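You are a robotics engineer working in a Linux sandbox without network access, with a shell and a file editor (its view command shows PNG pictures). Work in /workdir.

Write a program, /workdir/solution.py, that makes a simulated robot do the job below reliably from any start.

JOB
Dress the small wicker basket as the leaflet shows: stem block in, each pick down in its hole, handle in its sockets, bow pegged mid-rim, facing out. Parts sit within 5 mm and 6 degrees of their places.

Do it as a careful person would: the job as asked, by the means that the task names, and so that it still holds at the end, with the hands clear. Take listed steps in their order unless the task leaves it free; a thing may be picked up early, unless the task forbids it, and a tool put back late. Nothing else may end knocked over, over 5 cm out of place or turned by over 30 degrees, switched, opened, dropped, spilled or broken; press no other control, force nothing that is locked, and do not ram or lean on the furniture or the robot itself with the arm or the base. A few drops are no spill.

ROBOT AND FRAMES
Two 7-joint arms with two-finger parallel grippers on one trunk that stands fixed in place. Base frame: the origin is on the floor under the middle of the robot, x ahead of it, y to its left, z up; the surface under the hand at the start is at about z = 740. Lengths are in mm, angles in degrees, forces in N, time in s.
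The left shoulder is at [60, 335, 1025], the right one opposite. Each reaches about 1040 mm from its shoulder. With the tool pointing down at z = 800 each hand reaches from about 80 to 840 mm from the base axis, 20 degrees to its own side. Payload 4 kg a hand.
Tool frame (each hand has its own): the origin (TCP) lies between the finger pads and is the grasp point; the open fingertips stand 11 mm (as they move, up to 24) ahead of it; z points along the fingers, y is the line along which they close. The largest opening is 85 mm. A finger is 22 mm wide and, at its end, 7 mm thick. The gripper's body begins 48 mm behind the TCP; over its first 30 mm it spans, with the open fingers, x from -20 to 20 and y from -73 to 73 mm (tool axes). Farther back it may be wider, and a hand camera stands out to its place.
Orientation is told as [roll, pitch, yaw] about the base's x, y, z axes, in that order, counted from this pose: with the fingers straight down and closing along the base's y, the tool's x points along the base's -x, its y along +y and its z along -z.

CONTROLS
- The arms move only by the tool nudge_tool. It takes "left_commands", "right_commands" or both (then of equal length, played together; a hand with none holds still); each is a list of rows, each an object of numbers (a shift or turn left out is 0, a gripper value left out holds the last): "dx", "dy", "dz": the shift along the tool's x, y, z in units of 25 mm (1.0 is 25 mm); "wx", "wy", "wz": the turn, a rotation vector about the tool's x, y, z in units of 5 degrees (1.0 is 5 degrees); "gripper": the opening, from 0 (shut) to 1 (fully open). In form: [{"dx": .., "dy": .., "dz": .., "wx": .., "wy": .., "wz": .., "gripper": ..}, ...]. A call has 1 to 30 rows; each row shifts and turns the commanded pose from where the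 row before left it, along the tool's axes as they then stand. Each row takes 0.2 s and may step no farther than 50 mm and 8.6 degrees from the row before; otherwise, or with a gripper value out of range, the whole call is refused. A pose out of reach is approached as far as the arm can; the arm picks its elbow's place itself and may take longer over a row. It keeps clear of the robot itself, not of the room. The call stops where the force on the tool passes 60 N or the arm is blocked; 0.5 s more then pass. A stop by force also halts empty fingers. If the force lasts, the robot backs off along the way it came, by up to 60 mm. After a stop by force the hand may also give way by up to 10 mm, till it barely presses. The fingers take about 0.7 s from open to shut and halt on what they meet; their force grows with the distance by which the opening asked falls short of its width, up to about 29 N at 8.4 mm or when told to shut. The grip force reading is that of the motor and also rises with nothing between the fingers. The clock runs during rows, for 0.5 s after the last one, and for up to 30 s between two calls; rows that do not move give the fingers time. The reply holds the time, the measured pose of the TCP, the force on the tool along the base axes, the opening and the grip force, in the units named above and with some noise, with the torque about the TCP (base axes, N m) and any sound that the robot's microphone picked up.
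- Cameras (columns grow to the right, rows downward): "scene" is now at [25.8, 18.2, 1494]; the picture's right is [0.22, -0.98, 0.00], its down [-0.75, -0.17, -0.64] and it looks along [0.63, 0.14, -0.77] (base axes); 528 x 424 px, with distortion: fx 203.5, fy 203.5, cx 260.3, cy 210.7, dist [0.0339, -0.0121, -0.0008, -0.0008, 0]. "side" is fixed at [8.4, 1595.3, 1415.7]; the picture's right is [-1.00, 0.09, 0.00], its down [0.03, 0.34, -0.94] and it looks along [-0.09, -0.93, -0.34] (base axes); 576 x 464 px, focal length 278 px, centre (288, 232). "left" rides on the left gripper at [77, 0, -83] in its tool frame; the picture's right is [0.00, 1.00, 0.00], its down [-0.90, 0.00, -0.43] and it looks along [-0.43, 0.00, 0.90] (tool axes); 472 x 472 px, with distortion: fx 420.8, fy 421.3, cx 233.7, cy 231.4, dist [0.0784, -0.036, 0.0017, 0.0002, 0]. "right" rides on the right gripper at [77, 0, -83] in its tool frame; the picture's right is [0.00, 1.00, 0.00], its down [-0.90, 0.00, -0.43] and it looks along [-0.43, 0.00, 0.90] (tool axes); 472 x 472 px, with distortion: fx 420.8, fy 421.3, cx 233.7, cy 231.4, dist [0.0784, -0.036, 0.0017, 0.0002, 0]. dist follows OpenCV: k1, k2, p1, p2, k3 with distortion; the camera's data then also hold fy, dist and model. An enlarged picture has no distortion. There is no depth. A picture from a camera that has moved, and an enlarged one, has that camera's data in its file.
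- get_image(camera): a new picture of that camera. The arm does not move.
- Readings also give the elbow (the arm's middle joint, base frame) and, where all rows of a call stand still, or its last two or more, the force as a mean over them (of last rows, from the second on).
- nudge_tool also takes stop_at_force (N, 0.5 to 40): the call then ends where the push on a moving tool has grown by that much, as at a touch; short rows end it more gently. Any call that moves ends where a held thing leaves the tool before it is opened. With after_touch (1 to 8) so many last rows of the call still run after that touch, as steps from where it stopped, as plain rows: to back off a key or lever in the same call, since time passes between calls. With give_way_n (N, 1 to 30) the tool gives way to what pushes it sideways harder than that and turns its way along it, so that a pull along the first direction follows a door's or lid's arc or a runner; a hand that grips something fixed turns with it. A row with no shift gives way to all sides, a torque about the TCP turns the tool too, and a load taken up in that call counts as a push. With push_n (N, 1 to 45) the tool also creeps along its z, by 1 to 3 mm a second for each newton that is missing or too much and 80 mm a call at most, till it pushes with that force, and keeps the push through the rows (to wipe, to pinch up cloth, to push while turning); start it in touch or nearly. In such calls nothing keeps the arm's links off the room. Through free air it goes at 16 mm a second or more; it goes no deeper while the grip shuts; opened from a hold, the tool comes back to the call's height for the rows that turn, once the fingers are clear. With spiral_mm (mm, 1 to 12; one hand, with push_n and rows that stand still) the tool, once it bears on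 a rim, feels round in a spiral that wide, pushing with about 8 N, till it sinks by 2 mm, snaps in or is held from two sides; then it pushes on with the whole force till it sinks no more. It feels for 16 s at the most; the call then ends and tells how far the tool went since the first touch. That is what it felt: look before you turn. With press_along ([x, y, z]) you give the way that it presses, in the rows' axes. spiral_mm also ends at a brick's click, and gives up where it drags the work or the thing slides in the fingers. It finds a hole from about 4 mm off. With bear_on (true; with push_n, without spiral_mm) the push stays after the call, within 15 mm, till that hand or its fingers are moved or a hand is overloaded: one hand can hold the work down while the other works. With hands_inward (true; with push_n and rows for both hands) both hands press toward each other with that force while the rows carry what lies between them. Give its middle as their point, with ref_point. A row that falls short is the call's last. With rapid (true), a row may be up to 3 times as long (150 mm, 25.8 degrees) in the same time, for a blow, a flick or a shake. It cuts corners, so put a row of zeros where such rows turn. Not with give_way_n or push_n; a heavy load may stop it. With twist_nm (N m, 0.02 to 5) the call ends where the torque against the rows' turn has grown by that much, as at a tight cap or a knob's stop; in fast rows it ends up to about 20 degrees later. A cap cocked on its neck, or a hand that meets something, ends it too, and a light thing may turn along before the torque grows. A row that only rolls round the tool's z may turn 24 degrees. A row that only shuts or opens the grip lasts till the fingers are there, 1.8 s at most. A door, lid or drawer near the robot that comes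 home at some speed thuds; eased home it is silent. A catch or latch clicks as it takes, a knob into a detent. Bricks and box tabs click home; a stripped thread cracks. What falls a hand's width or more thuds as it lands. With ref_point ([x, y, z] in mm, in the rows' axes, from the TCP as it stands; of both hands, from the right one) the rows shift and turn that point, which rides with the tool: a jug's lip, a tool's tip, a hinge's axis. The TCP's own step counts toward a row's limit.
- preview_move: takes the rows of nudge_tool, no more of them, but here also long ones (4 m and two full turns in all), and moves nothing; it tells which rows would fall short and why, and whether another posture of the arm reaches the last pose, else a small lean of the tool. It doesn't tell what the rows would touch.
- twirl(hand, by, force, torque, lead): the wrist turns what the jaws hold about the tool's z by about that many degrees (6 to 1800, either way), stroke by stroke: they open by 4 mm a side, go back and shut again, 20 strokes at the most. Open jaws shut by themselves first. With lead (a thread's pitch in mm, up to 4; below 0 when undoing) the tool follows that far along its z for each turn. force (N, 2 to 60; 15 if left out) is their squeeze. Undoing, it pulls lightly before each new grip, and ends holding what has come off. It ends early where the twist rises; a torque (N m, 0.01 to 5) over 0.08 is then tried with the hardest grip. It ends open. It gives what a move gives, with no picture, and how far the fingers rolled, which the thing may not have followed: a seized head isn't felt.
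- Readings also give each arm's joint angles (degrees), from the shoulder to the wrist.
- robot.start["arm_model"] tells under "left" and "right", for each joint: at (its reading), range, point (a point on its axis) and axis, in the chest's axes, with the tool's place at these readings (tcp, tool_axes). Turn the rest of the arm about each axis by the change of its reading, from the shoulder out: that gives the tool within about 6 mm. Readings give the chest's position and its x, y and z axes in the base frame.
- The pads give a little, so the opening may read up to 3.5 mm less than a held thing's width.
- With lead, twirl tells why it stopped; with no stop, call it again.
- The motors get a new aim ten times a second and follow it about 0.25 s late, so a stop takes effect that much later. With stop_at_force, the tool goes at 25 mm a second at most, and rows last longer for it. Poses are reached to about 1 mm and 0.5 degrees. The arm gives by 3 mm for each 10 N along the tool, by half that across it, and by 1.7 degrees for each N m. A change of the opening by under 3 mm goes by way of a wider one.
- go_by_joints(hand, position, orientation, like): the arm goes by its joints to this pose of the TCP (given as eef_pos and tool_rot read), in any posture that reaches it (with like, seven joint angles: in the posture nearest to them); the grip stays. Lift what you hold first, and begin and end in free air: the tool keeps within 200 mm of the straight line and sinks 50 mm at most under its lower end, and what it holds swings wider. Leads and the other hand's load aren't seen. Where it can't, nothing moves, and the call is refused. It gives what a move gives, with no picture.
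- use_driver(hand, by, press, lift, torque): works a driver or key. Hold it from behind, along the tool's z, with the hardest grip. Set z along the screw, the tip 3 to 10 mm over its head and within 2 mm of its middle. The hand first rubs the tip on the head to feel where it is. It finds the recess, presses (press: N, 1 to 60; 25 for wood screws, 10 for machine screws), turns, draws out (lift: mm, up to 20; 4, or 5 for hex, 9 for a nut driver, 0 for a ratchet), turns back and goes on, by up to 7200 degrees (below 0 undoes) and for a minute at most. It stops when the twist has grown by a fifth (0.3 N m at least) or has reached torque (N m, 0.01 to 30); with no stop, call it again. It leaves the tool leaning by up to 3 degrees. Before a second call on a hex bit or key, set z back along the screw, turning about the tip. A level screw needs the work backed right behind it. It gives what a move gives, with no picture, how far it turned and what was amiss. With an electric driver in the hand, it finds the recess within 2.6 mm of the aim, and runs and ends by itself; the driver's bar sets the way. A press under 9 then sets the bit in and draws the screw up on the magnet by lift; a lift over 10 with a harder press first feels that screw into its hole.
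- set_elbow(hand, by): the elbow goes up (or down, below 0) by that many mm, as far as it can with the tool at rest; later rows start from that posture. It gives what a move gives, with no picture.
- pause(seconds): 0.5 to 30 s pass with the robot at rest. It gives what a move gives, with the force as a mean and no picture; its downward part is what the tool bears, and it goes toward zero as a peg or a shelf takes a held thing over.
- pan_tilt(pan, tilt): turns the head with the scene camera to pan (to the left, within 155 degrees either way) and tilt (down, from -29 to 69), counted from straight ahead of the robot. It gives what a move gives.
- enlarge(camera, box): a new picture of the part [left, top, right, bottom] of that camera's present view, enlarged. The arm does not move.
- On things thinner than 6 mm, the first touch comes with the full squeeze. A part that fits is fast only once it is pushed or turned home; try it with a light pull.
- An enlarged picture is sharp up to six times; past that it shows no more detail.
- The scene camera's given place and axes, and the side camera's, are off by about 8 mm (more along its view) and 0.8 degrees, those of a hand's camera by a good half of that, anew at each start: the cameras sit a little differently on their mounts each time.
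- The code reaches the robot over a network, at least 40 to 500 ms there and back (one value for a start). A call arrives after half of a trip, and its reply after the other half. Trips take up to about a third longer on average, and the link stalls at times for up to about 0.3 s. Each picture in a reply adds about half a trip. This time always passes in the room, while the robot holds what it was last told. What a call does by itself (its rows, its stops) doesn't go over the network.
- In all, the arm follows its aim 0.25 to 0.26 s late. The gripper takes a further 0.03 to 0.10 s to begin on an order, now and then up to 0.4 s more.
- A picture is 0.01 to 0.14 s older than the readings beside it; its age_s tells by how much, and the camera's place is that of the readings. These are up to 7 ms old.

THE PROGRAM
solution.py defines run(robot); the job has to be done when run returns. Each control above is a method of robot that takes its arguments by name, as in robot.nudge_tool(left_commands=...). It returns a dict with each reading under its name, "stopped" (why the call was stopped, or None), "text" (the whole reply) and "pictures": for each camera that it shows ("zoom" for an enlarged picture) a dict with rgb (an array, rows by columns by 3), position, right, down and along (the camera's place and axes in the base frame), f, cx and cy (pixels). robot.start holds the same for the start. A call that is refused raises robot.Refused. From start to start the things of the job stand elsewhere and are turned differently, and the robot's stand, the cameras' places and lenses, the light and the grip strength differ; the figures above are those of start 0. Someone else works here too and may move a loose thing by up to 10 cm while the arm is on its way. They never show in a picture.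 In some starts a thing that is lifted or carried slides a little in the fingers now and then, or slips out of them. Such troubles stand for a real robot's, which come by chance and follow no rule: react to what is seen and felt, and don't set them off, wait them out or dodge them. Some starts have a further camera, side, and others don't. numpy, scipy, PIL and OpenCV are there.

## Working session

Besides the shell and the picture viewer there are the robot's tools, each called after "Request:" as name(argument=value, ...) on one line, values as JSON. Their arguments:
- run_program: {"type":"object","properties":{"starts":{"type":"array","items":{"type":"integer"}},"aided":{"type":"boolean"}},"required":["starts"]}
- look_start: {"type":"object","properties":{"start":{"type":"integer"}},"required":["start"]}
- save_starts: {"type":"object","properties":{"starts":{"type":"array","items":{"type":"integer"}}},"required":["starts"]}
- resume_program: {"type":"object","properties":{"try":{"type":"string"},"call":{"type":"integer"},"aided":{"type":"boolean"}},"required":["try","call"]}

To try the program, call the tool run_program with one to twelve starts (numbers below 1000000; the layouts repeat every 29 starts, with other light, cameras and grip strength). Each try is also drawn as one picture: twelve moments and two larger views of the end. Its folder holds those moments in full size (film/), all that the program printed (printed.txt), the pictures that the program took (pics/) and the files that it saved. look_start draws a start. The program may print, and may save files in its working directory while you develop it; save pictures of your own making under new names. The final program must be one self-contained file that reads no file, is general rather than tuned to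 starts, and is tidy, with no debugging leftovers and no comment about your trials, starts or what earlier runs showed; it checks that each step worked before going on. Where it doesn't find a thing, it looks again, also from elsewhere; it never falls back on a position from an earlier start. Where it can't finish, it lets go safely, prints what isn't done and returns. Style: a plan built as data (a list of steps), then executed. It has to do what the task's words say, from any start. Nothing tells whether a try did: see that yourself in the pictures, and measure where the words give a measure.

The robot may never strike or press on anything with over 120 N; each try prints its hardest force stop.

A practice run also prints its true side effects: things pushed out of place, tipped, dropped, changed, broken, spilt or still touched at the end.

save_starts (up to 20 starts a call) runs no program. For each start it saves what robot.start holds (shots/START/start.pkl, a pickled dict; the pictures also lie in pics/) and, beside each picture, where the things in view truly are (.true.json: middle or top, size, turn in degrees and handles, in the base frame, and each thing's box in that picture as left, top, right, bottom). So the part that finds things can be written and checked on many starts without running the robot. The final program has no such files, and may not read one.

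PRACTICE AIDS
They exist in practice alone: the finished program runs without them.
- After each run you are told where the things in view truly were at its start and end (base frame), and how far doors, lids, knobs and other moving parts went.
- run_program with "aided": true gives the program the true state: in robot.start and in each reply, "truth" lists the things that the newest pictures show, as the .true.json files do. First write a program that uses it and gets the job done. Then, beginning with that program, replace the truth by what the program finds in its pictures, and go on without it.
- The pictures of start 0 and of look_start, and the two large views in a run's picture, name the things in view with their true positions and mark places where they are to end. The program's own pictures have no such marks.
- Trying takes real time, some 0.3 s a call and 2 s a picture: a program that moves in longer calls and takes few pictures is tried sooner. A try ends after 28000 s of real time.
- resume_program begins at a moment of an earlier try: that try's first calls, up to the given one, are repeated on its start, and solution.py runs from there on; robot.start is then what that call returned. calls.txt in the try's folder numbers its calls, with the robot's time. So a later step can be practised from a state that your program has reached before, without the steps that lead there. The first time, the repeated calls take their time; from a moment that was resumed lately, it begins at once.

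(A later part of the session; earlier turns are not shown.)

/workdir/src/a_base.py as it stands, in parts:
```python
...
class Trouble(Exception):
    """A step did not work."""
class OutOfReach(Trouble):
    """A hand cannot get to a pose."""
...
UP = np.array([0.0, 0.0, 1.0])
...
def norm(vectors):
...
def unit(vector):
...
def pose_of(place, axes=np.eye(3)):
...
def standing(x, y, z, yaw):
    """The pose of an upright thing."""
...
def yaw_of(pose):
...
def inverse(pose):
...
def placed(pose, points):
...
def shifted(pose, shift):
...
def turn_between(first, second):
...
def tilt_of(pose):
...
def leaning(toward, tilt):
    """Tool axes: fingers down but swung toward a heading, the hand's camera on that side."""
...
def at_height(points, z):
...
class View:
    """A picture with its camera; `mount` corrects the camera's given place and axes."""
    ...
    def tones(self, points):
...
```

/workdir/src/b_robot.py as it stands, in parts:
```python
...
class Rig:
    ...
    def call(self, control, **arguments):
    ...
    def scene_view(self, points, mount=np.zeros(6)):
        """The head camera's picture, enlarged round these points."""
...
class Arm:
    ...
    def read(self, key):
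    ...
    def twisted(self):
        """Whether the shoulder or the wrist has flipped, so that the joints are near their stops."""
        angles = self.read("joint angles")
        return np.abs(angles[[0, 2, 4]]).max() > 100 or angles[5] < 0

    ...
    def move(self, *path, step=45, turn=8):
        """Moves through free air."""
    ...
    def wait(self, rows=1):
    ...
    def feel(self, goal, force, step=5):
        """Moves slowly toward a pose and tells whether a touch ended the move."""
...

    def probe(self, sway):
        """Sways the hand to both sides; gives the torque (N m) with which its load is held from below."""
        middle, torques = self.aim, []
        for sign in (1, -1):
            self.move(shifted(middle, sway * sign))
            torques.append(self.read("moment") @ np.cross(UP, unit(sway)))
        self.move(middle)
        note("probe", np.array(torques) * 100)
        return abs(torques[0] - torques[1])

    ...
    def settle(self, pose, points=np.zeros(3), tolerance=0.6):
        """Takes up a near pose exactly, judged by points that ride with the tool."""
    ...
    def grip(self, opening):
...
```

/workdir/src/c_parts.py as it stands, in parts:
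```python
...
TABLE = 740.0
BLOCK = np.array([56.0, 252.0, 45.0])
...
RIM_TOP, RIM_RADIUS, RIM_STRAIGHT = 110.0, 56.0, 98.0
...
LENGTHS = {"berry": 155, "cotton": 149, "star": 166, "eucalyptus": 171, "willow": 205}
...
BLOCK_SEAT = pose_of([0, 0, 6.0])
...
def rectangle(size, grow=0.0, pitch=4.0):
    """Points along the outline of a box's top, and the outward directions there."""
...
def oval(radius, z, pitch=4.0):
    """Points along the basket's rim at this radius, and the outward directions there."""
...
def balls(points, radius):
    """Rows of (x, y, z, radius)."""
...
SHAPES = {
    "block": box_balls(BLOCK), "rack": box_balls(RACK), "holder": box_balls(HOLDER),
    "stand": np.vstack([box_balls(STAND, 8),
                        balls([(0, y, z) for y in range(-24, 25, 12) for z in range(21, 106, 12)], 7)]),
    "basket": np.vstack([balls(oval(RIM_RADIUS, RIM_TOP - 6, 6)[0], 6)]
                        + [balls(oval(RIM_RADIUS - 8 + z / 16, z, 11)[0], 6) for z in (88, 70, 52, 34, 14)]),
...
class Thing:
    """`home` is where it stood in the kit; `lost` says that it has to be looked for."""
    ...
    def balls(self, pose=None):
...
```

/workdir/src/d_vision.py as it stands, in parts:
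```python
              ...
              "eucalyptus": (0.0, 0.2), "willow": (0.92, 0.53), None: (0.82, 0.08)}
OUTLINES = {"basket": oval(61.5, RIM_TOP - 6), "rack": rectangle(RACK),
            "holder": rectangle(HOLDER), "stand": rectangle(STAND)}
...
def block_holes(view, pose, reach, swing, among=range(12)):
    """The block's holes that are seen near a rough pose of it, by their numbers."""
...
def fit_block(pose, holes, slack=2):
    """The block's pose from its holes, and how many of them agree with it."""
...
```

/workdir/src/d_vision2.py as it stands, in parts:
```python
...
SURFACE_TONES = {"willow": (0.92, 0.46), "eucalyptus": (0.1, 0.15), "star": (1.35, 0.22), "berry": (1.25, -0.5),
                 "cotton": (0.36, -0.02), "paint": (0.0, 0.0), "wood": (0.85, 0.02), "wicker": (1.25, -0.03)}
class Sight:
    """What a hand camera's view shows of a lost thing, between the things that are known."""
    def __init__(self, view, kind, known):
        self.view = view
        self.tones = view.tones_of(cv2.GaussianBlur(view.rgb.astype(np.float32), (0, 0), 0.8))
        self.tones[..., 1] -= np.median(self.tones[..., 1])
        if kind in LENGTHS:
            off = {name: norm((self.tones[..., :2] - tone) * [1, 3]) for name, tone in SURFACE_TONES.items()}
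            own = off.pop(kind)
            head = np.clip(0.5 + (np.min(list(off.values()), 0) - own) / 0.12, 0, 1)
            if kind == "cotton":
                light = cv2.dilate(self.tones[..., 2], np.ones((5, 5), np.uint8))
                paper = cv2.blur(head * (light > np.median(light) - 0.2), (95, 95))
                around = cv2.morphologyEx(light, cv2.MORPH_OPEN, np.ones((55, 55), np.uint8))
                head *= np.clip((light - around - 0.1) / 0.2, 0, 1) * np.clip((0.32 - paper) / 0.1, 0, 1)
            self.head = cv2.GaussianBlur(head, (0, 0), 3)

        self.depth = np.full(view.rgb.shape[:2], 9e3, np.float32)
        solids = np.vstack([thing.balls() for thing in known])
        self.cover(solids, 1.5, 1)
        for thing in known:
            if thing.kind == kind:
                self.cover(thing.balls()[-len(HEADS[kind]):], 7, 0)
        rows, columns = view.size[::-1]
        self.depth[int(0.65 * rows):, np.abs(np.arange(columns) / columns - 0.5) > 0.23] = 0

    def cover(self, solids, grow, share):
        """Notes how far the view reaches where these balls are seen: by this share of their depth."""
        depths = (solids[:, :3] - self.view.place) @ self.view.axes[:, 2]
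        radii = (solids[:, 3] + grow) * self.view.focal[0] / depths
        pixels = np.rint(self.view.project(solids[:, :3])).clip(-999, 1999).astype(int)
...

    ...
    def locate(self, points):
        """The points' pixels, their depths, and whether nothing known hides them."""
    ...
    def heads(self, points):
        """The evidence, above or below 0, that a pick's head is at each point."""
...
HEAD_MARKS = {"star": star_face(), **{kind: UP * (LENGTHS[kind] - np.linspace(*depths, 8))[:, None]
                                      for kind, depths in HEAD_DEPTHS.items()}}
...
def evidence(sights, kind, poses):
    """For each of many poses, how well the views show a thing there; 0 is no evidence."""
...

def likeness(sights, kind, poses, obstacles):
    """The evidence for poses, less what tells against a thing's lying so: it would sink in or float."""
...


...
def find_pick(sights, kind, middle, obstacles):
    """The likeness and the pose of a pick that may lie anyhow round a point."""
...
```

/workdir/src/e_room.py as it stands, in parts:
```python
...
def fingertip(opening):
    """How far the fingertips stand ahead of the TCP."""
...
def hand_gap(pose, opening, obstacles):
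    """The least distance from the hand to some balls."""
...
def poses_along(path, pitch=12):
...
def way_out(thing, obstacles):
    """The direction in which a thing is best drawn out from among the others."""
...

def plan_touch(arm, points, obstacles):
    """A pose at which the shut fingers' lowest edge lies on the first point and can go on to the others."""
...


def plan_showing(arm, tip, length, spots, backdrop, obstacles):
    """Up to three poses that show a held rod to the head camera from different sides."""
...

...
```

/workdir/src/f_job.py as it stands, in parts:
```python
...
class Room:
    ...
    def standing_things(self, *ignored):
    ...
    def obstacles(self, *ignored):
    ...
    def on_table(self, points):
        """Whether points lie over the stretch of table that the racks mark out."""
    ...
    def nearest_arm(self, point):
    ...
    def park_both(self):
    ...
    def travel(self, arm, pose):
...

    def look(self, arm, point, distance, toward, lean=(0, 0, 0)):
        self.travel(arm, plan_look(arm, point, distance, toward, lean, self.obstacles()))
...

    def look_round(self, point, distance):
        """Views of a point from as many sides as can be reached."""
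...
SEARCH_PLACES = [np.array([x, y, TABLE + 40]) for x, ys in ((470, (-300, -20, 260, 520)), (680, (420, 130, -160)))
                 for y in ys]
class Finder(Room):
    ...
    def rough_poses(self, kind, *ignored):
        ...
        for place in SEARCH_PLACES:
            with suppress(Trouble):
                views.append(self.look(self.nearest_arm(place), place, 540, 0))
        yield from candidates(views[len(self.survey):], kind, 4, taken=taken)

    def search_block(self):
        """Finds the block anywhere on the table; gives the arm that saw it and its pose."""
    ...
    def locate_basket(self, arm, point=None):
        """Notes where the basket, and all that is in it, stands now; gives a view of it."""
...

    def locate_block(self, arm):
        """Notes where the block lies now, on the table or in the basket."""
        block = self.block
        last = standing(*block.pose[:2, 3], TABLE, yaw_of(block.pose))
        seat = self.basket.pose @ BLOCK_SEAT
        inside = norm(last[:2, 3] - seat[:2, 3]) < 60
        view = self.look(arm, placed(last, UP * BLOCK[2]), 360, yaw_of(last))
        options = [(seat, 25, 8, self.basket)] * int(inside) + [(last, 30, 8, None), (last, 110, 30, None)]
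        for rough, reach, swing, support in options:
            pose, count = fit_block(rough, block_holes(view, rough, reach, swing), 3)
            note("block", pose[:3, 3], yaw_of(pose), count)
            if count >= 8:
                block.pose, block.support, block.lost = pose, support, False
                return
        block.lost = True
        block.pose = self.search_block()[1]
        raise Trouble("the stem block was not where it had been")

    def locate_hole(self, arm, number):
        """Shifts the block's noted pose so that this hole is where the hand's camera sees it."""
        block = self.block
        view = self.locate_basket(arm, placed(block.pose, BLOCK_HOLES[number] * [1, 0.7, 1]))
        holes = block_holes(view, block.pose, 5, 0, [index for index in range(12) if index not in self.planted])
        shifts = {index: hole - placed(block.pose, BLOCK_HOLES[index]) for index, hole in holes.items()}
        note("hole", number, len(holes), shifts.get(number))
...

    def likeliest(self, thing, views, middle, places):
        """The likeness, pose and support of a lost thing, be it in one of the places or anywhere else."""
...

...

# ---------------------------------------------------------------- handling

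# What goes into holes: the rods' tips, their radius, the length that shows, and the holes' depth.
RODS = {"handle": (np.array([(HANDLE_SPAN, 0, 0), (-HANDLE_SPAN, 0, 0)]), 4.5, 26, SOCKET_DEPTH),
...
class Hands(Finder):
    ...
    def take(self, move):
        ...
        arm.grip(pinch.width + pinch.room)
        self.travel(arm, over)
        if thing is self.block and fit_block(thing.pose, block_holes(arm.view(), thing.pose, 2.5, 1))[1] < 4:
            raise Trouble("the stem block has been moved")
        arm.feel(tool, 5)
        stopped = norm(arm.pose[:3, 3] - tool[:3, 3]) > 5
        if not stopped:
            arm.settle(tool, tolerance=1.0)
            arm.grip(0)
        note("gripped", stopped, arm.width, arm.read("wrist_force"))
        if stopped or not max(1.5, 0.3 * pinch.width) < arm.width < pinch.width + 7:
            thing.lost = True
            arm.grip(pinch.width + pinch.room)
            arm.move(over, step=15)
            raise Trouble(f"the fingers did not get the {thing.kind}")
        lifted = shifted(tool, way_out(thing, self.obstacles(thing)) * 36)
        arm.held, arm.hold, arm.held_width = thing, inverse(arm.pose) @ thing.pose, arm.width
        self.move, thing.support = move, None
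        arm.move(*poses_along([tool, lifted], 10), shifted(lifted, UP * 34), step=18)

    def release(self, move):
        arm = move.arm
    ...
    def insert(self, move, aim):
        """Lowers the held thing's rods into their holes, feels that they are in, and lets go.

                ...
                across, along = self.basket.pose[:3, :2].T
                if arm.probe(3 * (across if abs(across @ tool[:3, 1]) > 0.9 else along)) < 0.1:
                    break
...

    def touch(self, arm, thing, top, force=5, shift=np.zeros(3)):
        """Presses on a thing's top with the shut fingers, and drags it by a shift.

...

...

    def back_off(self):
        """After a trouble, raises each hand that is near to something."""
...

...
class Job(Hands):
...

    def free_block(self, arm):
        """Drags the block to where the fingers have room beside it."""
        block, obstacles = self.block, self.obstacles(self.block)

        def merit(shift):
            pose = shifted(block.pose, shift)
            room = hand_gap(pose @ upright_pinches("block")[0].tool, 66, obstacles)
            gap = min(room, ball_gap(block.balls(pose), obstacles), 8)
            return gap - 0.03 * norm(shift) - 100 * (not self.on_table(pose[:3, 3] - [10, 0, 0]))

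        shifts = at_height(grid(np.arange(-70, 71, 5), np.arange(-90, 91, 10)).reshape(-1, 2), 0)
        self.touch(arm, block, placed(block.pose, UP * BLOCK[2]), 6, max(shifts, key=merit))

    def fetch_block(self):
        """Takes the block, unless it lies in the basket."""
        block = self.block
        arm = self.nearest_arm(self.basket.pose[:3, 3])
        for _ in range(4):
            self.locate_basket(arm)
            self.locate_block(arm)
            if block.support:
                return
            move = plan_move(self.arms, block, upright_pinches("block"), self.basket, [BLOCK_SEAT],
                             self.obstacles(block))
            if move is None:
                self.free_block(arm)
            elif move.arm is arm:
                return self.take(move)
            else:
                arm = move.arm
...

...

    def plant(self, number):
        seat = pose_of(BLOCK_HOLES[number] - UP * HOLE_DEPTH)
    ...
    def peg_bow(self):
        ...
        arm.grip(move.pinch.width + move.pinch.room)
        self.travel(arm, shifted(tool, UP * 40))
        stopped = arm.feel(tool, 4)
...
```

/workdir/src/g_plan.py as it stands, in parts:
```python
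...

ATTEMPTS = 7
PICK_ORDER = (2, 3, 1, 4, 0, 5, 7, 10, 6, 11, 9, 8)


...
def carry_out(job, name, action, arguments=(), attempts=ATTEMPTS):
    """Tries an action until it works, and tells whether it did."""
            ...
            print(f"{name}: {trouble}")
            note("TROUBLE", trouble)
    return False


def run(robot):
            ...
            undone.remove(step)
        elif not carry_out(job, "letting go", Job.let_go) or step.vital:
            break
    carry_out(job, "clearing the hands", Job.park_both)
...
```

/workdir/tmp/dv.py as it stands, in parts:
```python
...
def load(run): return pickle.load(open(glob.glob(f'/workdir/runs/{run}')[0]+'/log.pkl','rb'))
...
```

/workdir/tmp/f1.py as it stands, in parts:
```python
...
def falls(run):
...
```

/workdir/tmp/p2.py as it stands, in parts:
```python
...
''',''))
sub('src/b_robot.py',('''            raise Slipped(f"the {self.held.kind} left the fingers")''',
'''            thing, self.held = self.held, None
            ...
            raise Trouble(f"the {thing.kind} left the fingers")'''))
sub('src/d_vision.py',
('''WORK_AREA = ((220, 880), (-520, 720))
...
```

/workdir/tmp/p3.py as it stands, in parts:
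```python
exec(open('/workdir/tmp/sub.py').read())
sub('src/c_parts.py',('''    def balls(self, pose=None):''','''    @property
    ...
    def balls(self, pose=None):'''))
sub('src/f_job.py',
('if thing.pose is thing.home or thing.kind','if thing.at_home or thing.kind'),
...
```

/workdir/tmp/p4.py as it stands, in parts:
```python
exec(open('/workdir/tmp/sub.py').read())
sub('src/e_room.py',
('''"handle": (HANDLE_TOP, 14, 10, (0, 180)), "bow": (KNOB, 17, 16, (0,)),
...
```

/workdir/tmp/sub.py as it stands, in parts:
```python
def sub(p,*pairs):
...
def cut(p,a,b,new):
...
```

```bash
cd /workdir && cat > tmp/p1.py <<'E'
exec(open('/workdir/tmp/sub.py').read())
sub('src/b_robot.py',
('.max() > 100 or angles[5] < 0','.max() > (130 if self.held else 85) or angles[5] < 0'),
('''            with suppress(Trouble):
                self.rig.call("set_elbow", hand=self.name, by=float(sag[2]) + 5)
''','''            with suppress(Trouble):
                self.rig.call("set_elbow", hand=self.name, by=float(sag[2]) + 5)
                self.aim = self.pose
'''),
('''    def probe(self, sway):''','''    def load(self):
        """The weight that the tool bears, in N."""
        self.wait(3)
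        return -self.read("wrist_force")[2]

    def probe(self, sway):'''))
sub('src/f_job.py',
('''    def look(self, arm''','''    def approach(self, arm, pose):
        self.travel(arm, pose)
        arm.settle(pose, tolerance=2.5)

    def look(self, arm'''),
('''        self.travel(arm, over)
''','''        self.approach(arm, over)
'''),
('''        arm.feel(tool, 5)
        stopped = norm(arm.pose[:3, 3] - tool[:3, 3]) > 5
''','''        tare = 0 if thing.at_home else arm.load()
        stopped = arm.feel(tool, 5) and norm(arm.pose[:3, 3] - tool[:3, 3]) > 5
'''),
('''        note("gripped", stopped, arm.width, arm.read("wrist_force"))
        if stopped or not max(1.5, 0.3 * pinch.width) < arm.width < pinch.width + 7:
            thing.lost = True
''','''        note("gripped", stopped, arm.width, arm.read("wrist_force"))
        got = not stopped and max(1.5, 0.3 * pinch.width) < arm.width < pinch.width + 7
        lifted = shifted(tool, way_out(thing, self.obstacles(thing)) * 36)
        hold = inverse(arm.pose) @ thing.pose
        if got and not thing.at_home and thing is not self.block:
            got = not arm.feel(lifted, 4) and arm.load() - tare < 1.6
            note("load", arm.load() - tare)
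            if not got:
                arm.feel(tool, 6)
        if not got:
            thing.lost = True
'''),
('''        lifted = shifted(tool, way_out(thing, self.obstacles(thing)) * 36)
        arm.held, arm.hold, arm.held_width = thing, inverse(arm.pose) @ thing.pose, arm.width
        self.move, thing.support = move, None
        arm.move(*poses_along([tool, lifted], 10)''','''        arm.held, arm.hold, arm.held_width = thing, hold, arm.width
        self.move, thing.support = move, None
        arm.move(*poses_along([arm.aim, lifted], 10)'''),
('abs(across @ tool[:3, 1]) > 0.9','abs(across @ unit(at_height(tool[:3, 1], 0))) > 0.9'),
('''        self.travel(arm, shifted(tool, UP * 40))''','''        self.approach(arm, shifted(tool, UP * 40))'''))
cut('src/f_job.py','    def touch(self','    def back_off','''    def touch(self, arm, thing, top, force):
        """Presses on a thing's top with the shut fingers; gives how far over the point `top` it was met."""
        pose = plan_touch(arm, top, self.obstacles(thing))
        arm.grip(0)
        self.approach(arm, shifted(pose, UP * 32))
        met = arm.feel(shifted(pose, UP * -12), force, step=4)
        height = arm.pose[2, 3] - pose[2, 3] if met else -np.inf
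        note("touch", height)
        arm.move(shifted(arm.aim, UP * 70), step=20)
        return height

    def press_home(self, arm, thing, height):
        """Feels that a thing that has been let go stands at its full depth, or else sees it."""
        top = placed(thing.pose, UP * height)
        above = self.touch(arm, thing, top, 5)
        if above > 3.5:
            above = self.touch(arm, thing, top, 12)
        if above > 3.5 or above < -10 and not is_at(self.sights(thing, top, 360), thing.kind, thing.pose):
            thing.lost, thing.support = True, None
            raise Trouble(f"the {thing.kind} does not stand at its depth")

''')
cut('src/e_room.py','def plan_touch','def plan_showing','''def fingertip_at(point, axes):
    """The tool pose at which the middle of the shut fingers' end is at a point."""
    return pose_of(point - axes[:, 2] * fingertip(0), axes)


def plan_touch(arm, point, obstacles):
    """A pose at which the shut fingers' end lies on a point."""
    options = []
    for toward, tilt in itertools.product(range(-90, 91, 15), range(0, 46, 5)):
        axes = leaning(toward, tilt)
        pose = fingertip_at(point + axes[:, 0] * min(tilt, 7), axes)
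        reach = min(arm.reach(shifted(pose, UP * rise)) for rise in (0, 70))
        gap = min(hand_gap(shifted(pose, UP * rise), 0, obstacles) for rise in (-4, 25))
        turn = norm(turn_between(arm.aim, pose))
        if reach > 0 and gap > 0:
            options.append((min(gap, 8) + 0.1 * min(reach, 30) - 0.15 * tilt - 0.02 * turn, pose))
    if not options:
        raise OutOfReach(f"the fingers cannot be brought to {np.round(point)}")
    return max(options, key=lambda option: option[0])[1]


def plan_hook(arm, block, obstacles):
    """A pose at which the shut fingers reach just behind the block's back edge."""
    options = []
    for along, tilt in itertools.product(range(-100, 101, 25), range(0, 41, 10)):
        axes = leaning(0, tilt)
        edge = [BLOCK[0] / 2 + 2.5 + tilt / 7, along, BLOCK[2] - 8]
        pose = block.pose @ fingertip_at(edge + axes[:, 0] * 11, axes)
        gap = min(hand_gap(shifted(pose, UP * rise), 0, obstacles) for rise in (0, 20, 45))
        options.append((min(gap, 3) + 0.3 * min(arm.reach(pose), 10) - 0.04 * abs(along), pose))
    return max(options, key=lambda option: option[0])[1]


''')
cut('src/f_job.py','    def free_block','    def fetch_block','''    def free_block(self, arm):
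        """Draws the block forward, so that the fingers have room behind it."""
        pull = self.block.pose[:3, 0] * -24
        if not self.on_table(self.block.pose[:3, 3] + pull):
            raise Trouble("the stem block cannot be drawn further forward")
        hook = plan_hook(arm, self.block, self.obstacles(self.block))
        arm.grip(0)
        self.approach(arm, shifted(hook, UP * 45))
        arm.feel(hook, 6)
        note("hook", arm.pose[:3, 3] - hook[:3, 3])
        arm.feel(shifted(arm.aim, pull), 15)
        arm.move(shifted(arm.aim, -pull / 6), shifted(arm.aim, UP * 90), step=15)

''')
cut('src/f_job.py','''        arm = self.nearest_arm(self.basket.pose[:3, 3])
        for _ in range(4):
            self.locate_basket(arm)
            self.locate_block(arm)
            seat =''','    def plant','''        arm = self.nearest_arm(self.basket.pose[:3, 3])
        self.locate_basket(arm)
        self.locate_block(arm)
        corners = OUTLINES["block"][0]
        off = norm(placed(self.basket.pose @ BLOCK_SEAT, corners) - placed(block.pose, corners)).max()
        note("seated", off)
        if off > 6:
            raise Trouble("the stem block does not lie on the basket's floor")
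        self.park_both()
        strip = [(x, y, 0) for x in (-290, 0) for y in (-200, 200)]
        self.backdrop = self.rig.scene_view(placed(self.basket.pose, strip)).picture

''')
sub('src/d_vision.py',('OUTLINES = {"basket": oval(61.5, RIM_TOP - 6), "rack"','OUTLINES = {"basket": oval(61.5, RIM_TOP - 6), "block": rectangle(BLOCK), "rack"'))
cut('src/f_job.py','    def locate_block','    def locate_hole','''    def locate_block(self, arm):
        """Notes where the block lies now, on the table or in the basket."""
        block, seat = self.block, self.basket.pose @ BLOCK_SEAT
        for _ in range(3):
            last = standing(*block.pose[:2, 3], TABLE, yaw_of(block.pose))
            view = self.look(arm, placed(last, UP * BLOCK[2]), 380, yaw_of(last))
            options = [(last, 12, 4, None), (last, 115, 36, None)]
            if norm(last[:2, 3] - seat[:2, 3]) < 60:
                options.insert(0, (seat, 25, 8, self.basket))
            fits = [(*fit_block(rough, block_holes(view, rough, reach, swing), 2), support)
                    for rough, reach, swing, support in options]
            pose, count, support = max(fits, key=lambda fit: fit[1] + 1.5 * (fit[2] is not None))
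            note("block", pose[:3, 3], yaw_of(pose), [fit[1] for fit in fits])
            if count < 6:
                break
            block.pose = pose
            if count > 10 or support and count > 8:
                block.support, block.lost = support, False
                return
        block.lost = True
        block.pose = self.search_block()[1]
        raise Trouble("the stem block was not where it had been")

''')
cut('src/f_job.py','    def likeliest','\n\n# ---------------------------------------------------------------- handling','''    def sights(self, thing, point, distance):
        return [Sight(view, thing.kind, self.standing_things(thing)) for view in self.look_round(point, distance)]

    def find_fallen(self, thing, *places):
        """Looks for a lost thing: round where it was last, then all over the table.

        It may stand in one of the places, each a base and a seat on it, or still where it was at first.
        """
        middle = SHAPES[thing.kind][:, :3].mean(0)
        last = at_height(placed(thing.pose, middle), TABLE + 50)
        self.locate_basket(self.nearest_arm(last))
        places = [(thing.home, None)] + [(base.pose @ seat, base) for base, seat in places]
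        for point in [last] + sorted(SEARCH_PLACES, key=lambda place: norm(place - last))[:5]:
            sights = self.sights(thing, point, 470)
            found = [place for place in places if is_at(sights, thing.kind, place[0])]
            if not found:
                score, pose = find_pick(sights, thing.kind, point, self.obstacles(thing))
                note("likeness", score)
                if score > 0.35:
                    point = placed(pose, middle)
                    sights += self.sights(thing, point, 340)
                    score, pose = find_pick(sights, thing.kind, point, self.obstacles(thing))
                    note("found", thing.kind, score, pose is not None and (placed(pose, middle), tilt_of(pose)))
                    found = [place for place in places if is_at(sights, thing.kind, place[0])]
                    found += [(pose, None)] * int(score > 0.42)
            if found:
                thing.pose, thing.support, thing.lost = *found[0], False
                return
        raise Trouble(f"the {thing.kind} is not to be seen")
''')
sub('src/g_plan.py',('ATTEMPTS = 7\n','ATTEMPTS = 7\nTIME_LIMIT = 2200\n'),
('''            note("TROUBLE", trouble)
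''','''            note("TROUBLE", trouble)
            if job.rig.reading["time_s"] > TIME_LIMIT:
                break
'''),
('''        elif not carry_out(job, "letting go", Job.let_go) or step.vital:
''','''        elif not carry_out(job, "letting go", Job.let_go) or step.vital or job.rig.reading["time_s"] > TIME_LIMIT:
'''))
cut('src/d_vision2.py','        if kind in LENGTHS:','        self.depth =','''        if kind in LENGTHS:
            off = {name: norm((self.tones[..., :2] - tone) * [1, 3]) for name, tone in SURFACE_TONES.items()}
            own = off.pop(kind)
            self.colour = np.clip(0.5 + (np.min(list(off.values()), 0) - own) / 0.12, 0, 1)
            light = self.tones[..., 2] - np.median(self.tones[..., 2])
            if kind == "cotton":
                self.colour *= np.clip((light + 0.65) / 0.3, 0, 1)
            self.head = cv2.GaussianBlur(self.colour * (self.tuft(light) if kind == "cotton" else 1), (0, 0), 3)

''')
sub('src/d_vision2.py',('    def cover(self','''    def tuft(self, light):
        """1 where something small is lighter than what is round it, as cotton is and paper is not."""
        light = cv2.dilate(light, np.ones((5, 5), np.uint8))
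        around = cv2.morphologyEx(light, cv2.MORPH_OPEN, np.ones((55, 55), np.uint8))
        paper = cv2.blur(self.colour * (light > -0.1), (95, 95))
        return np.clip((light - around - 0.1) / 0.2, 0, 1) * np.clip((0.32 - paper) / 0.1, 0, 1)

    def cover(self'''),
('def likeness(','''def is_at(sights, kind, pose):
    """Whether the views show a thing at this very pose."""
    if kind not in HEAD_MARKS:
        return evidence(sights, kind, pose[None])[0] > 0.15
    shares = []
    for sight in sights:
        pixels, _, seen = sight.locate(placed(pose, HEAD_MARKS[kind]))
        if seen.mean() > 0.5:
            shares.append(sight.read(sight.colour, pixels)[seen].mean())
    note("is_at", np.array(shares) * 10)
    return len(shares) > 1 and np.mean(shares) > 0.7


def likeness('''))
E
python tmp/p1.py; cat > tmp/f6.py <<'E'
exec(open('/workdir/tmp/f3.py').read().split("if __name__=='__main__':\n  ims")[0])
N=[]
def note(*w): N.append(w[1])
for run in sys.argv[1:]:
    for F in list(falls(run))[:(1 if '35' in run else 9)]:
        known=[Thing(k,p,p) for k,p in F['things']]; obs=np.vstack([t.balls() for t in known]); kind=F['kind']
        V=[View(e['pic'],e['mount'][e['cam']][0]) for e in F['log'] if e['cam']!='scene']
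        V=V[1:] if '028' in run else V
        for a in range(0,min(len(V),20 if '35' in run else 1),10):
          S=[Sight(v,kind,known) for v in V[a:a+10]]
          sc,pose=find_pick(S,kind,placed(F['last'],UP*60),obs); N.clear()
          hd=pose is not None and np.mean([s.heads(placed(pose,HEAD_MARKS[kind])).mean() for s in S])
          print(run,kind,'%.2f head %.2f'%(sc,hd),pose is not None and (placed(pose,UP*LENGTHS[kind]/2)-F['truth'][0]['centre']).round(0),'is_at found',pose is not None and is_at(S,kind,pose),'last',is_at(S[:5],kind,F['last']),[n.round(0) for n in N])
E
python tmp/f6.py 026_start0 026_start9 028_start35 028_start37 028_start51 028_start46 2>&1 | sed 's/array//g'
```

```text
026_start0 willow 0.94 head 0.49 [-1. -1. -2.] is_at found True last False [([10., 10., 10., 10., 10., 10., 10., 10., 10.]), ([0., 0., 0., 0., 0.])]
026_start0 eucalyptus 0.65 head 0.40 [ 1.  1. -1.] is_at found True last False [([10., 10., 10., 10.,  8., 10., 10., 10.]), ([0., 0., 0., 0., 0.])]
026_start0 cotton 0.48 head 0.25 [2. 3. 2.] is_at found True last False [([10., 10., 10.,  9., 10.]), ([0., 0., 0., 0., 0.])]
026_start0 berry 0.80 head 0.45 [ 5.  3. -6.] is_at found True last False [([10.,  9.,  9., 10.,  9., 10.,  9.]), ([0., 0., 0.])]
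026_start0 star 0.00 head 0.00 False is_at found False last False [([0., 0., 0.])]
026_start9 willow 0.69 head 0.34 [ 1.  0. -4.] is_at found True last False [([10., 10., 10.,  9., 10.]), ([0., 0., 0., 0.])]
026_start9 eucalyptus 0.59 head 0.39 [ 0. -1. -4.] is_at found True last False [([ 9.,  4.,  9., 10.,  8., 10.,  8., 10., 10.,  8.]), ([0., 0., 0., 0., 0.])]
026_start9 cotton 0.95 head 0.42 [-2.  1. -0.] is_at found True last False [([10., 10.,  9., 10., 10., 10., 10.,  6.,  5., 10.]), ([0., 0., 0., 0., 4.])]
026_start9 berry 0.81 head 0.46 [-2. -1.  2.] is_at found True last False [([10.,  9., 10., 10., 10.,  9.,  9.,  9.]), ([0., 0., 0., 0., 0.])]
026_start9 star 0.81 head 0.46 [ 1. -1.  1.] is_at found True last False [([10., 10., 10., 10., 10., 10., 10.]), ([0.])]
028_start35 cotton 0.00 head 0.00 False is_at found False last True [([10.,  1., 10., 10.,  9.])]
028_start35 cotton 0.30 head 0.14 [ 172. -164.  -27.] is_at found True last False [([ 7.,  6., 10.,  0., 10., 10.]), ([ 1.,  0.,  3., 10.,  1.])]
028_start37 willow 0.53 head 0.40 [-2. -4. 21.] is_at found True last True [([10.,  8., 10., 10.,  9., 10., 10., 10.,  9.]), ([10.,  9., 10., 10.,  5.])]
028_start37 willow 0.58 head 0.50 [-2. -2.  1.] is_at found True last True [([10., 10., 10.,  9., 10., 10., 10., 10., 10., 10.]), ([10.,  9., 10., 10.,  7.])]
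028_start37 eucalyptus 0.48 head 0.54 [  3.  -1. -20.] is_at found True last True [([10., 10., 10., 10., 10., 10., 10., 10., 10., 10.]), ([10., 10., 10., 10.,  8.])]
028_start51 cotton 0.39 head 0.29 [  1.   0. -13.] is_at found True last True [([10., 10., 10., 10., 10., 10., 10., 10., 10., 10.]), ([10., 10., 10., 10., 10.])]
028_start51 star 0.51 head 0.45 [ 0. -1. -2.] is_at found True last True [([10., 10., 10., 10., 10., 10., 10., 10., 10., 10.]), ([10., 10., 10., 10., 10.])]
028_start46 willow 0.82 head 0.46 [ 7. -1. -2.] is_at found True last True [([10., 10., 10.,  9., 10., 10., 10., 10.]), ([10., 10., 10., 10.])]
```

```bash
cd /workdir && ls && ls src dev tmp | head -100 && wc -l src/*.py && cat mk.sh
```

```text
dev
mk.sh
pics
runs
shots
solution.py
src
start0
tmp
dev:
e1.py
e10.py
e11.py
e12.py
e13.py
e14.py
e15.py
e16.py
e2.py
e3.py
e4.py
e5.py
e6.py
e7.py
e8.py
e9.py
lib0.py
log.py
none.py

src:
a_base.py
b_robot.py
c_parts.py
d_vision.py
d_vision2.py
e_room.py
f_job.py
g_plan.py

tmp:
a.png
b.png
cache_026_start0_37.pkl
cache_026_start0_55.pkl
cache_026_start0_70.pkl
cache_026_start0_84.pkl
cache_026_start0_96.pkl
cache_026_start9_36.pkl
cache_026_start9_51.pkl
cache_026_start9_66.pkl
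cache_026_start9_81.pkl
cache_026_start9_94.pkl
cal.py
cal0.npy
cal2.py
cal3.py
d1.txt
d2.txt
dry.py
dv.py
f1.py
f2.py
f3.py
f4.py
f5.py
f6.py
j.py
lg.sh
mont.py
p1.py
p2.py
p3.py
p4.py
rect.py
show.py
src_v1
sub.py
t1.py
t10.py
t11.py
t2.py
t3.py
t4.py
t5.py
t6.py
t7.py
t8.py
t9.py
  193 src/a_base.py
  201 src/b_robot.py
  130 src/c_parts.py
  257 src/d_vision.py
  177 src/d_vision2.py
  347 src/e_room.py
  722 src/f_job.py
   61 src/g_plan.py
 2088 total
#!/bin/bash
# mk.sh [RUN STEP]
cd /workdir; cat src/*.py dev/log.py ${DEV:-dev/none.py} > solution.py
if [ -n "$1" ]; then sed -i "s/^RESUME=None/RESUME=('$1',$2)/" solution.py; fi
python -c "import ast;ast.parse(open('solution.py').read())"
```

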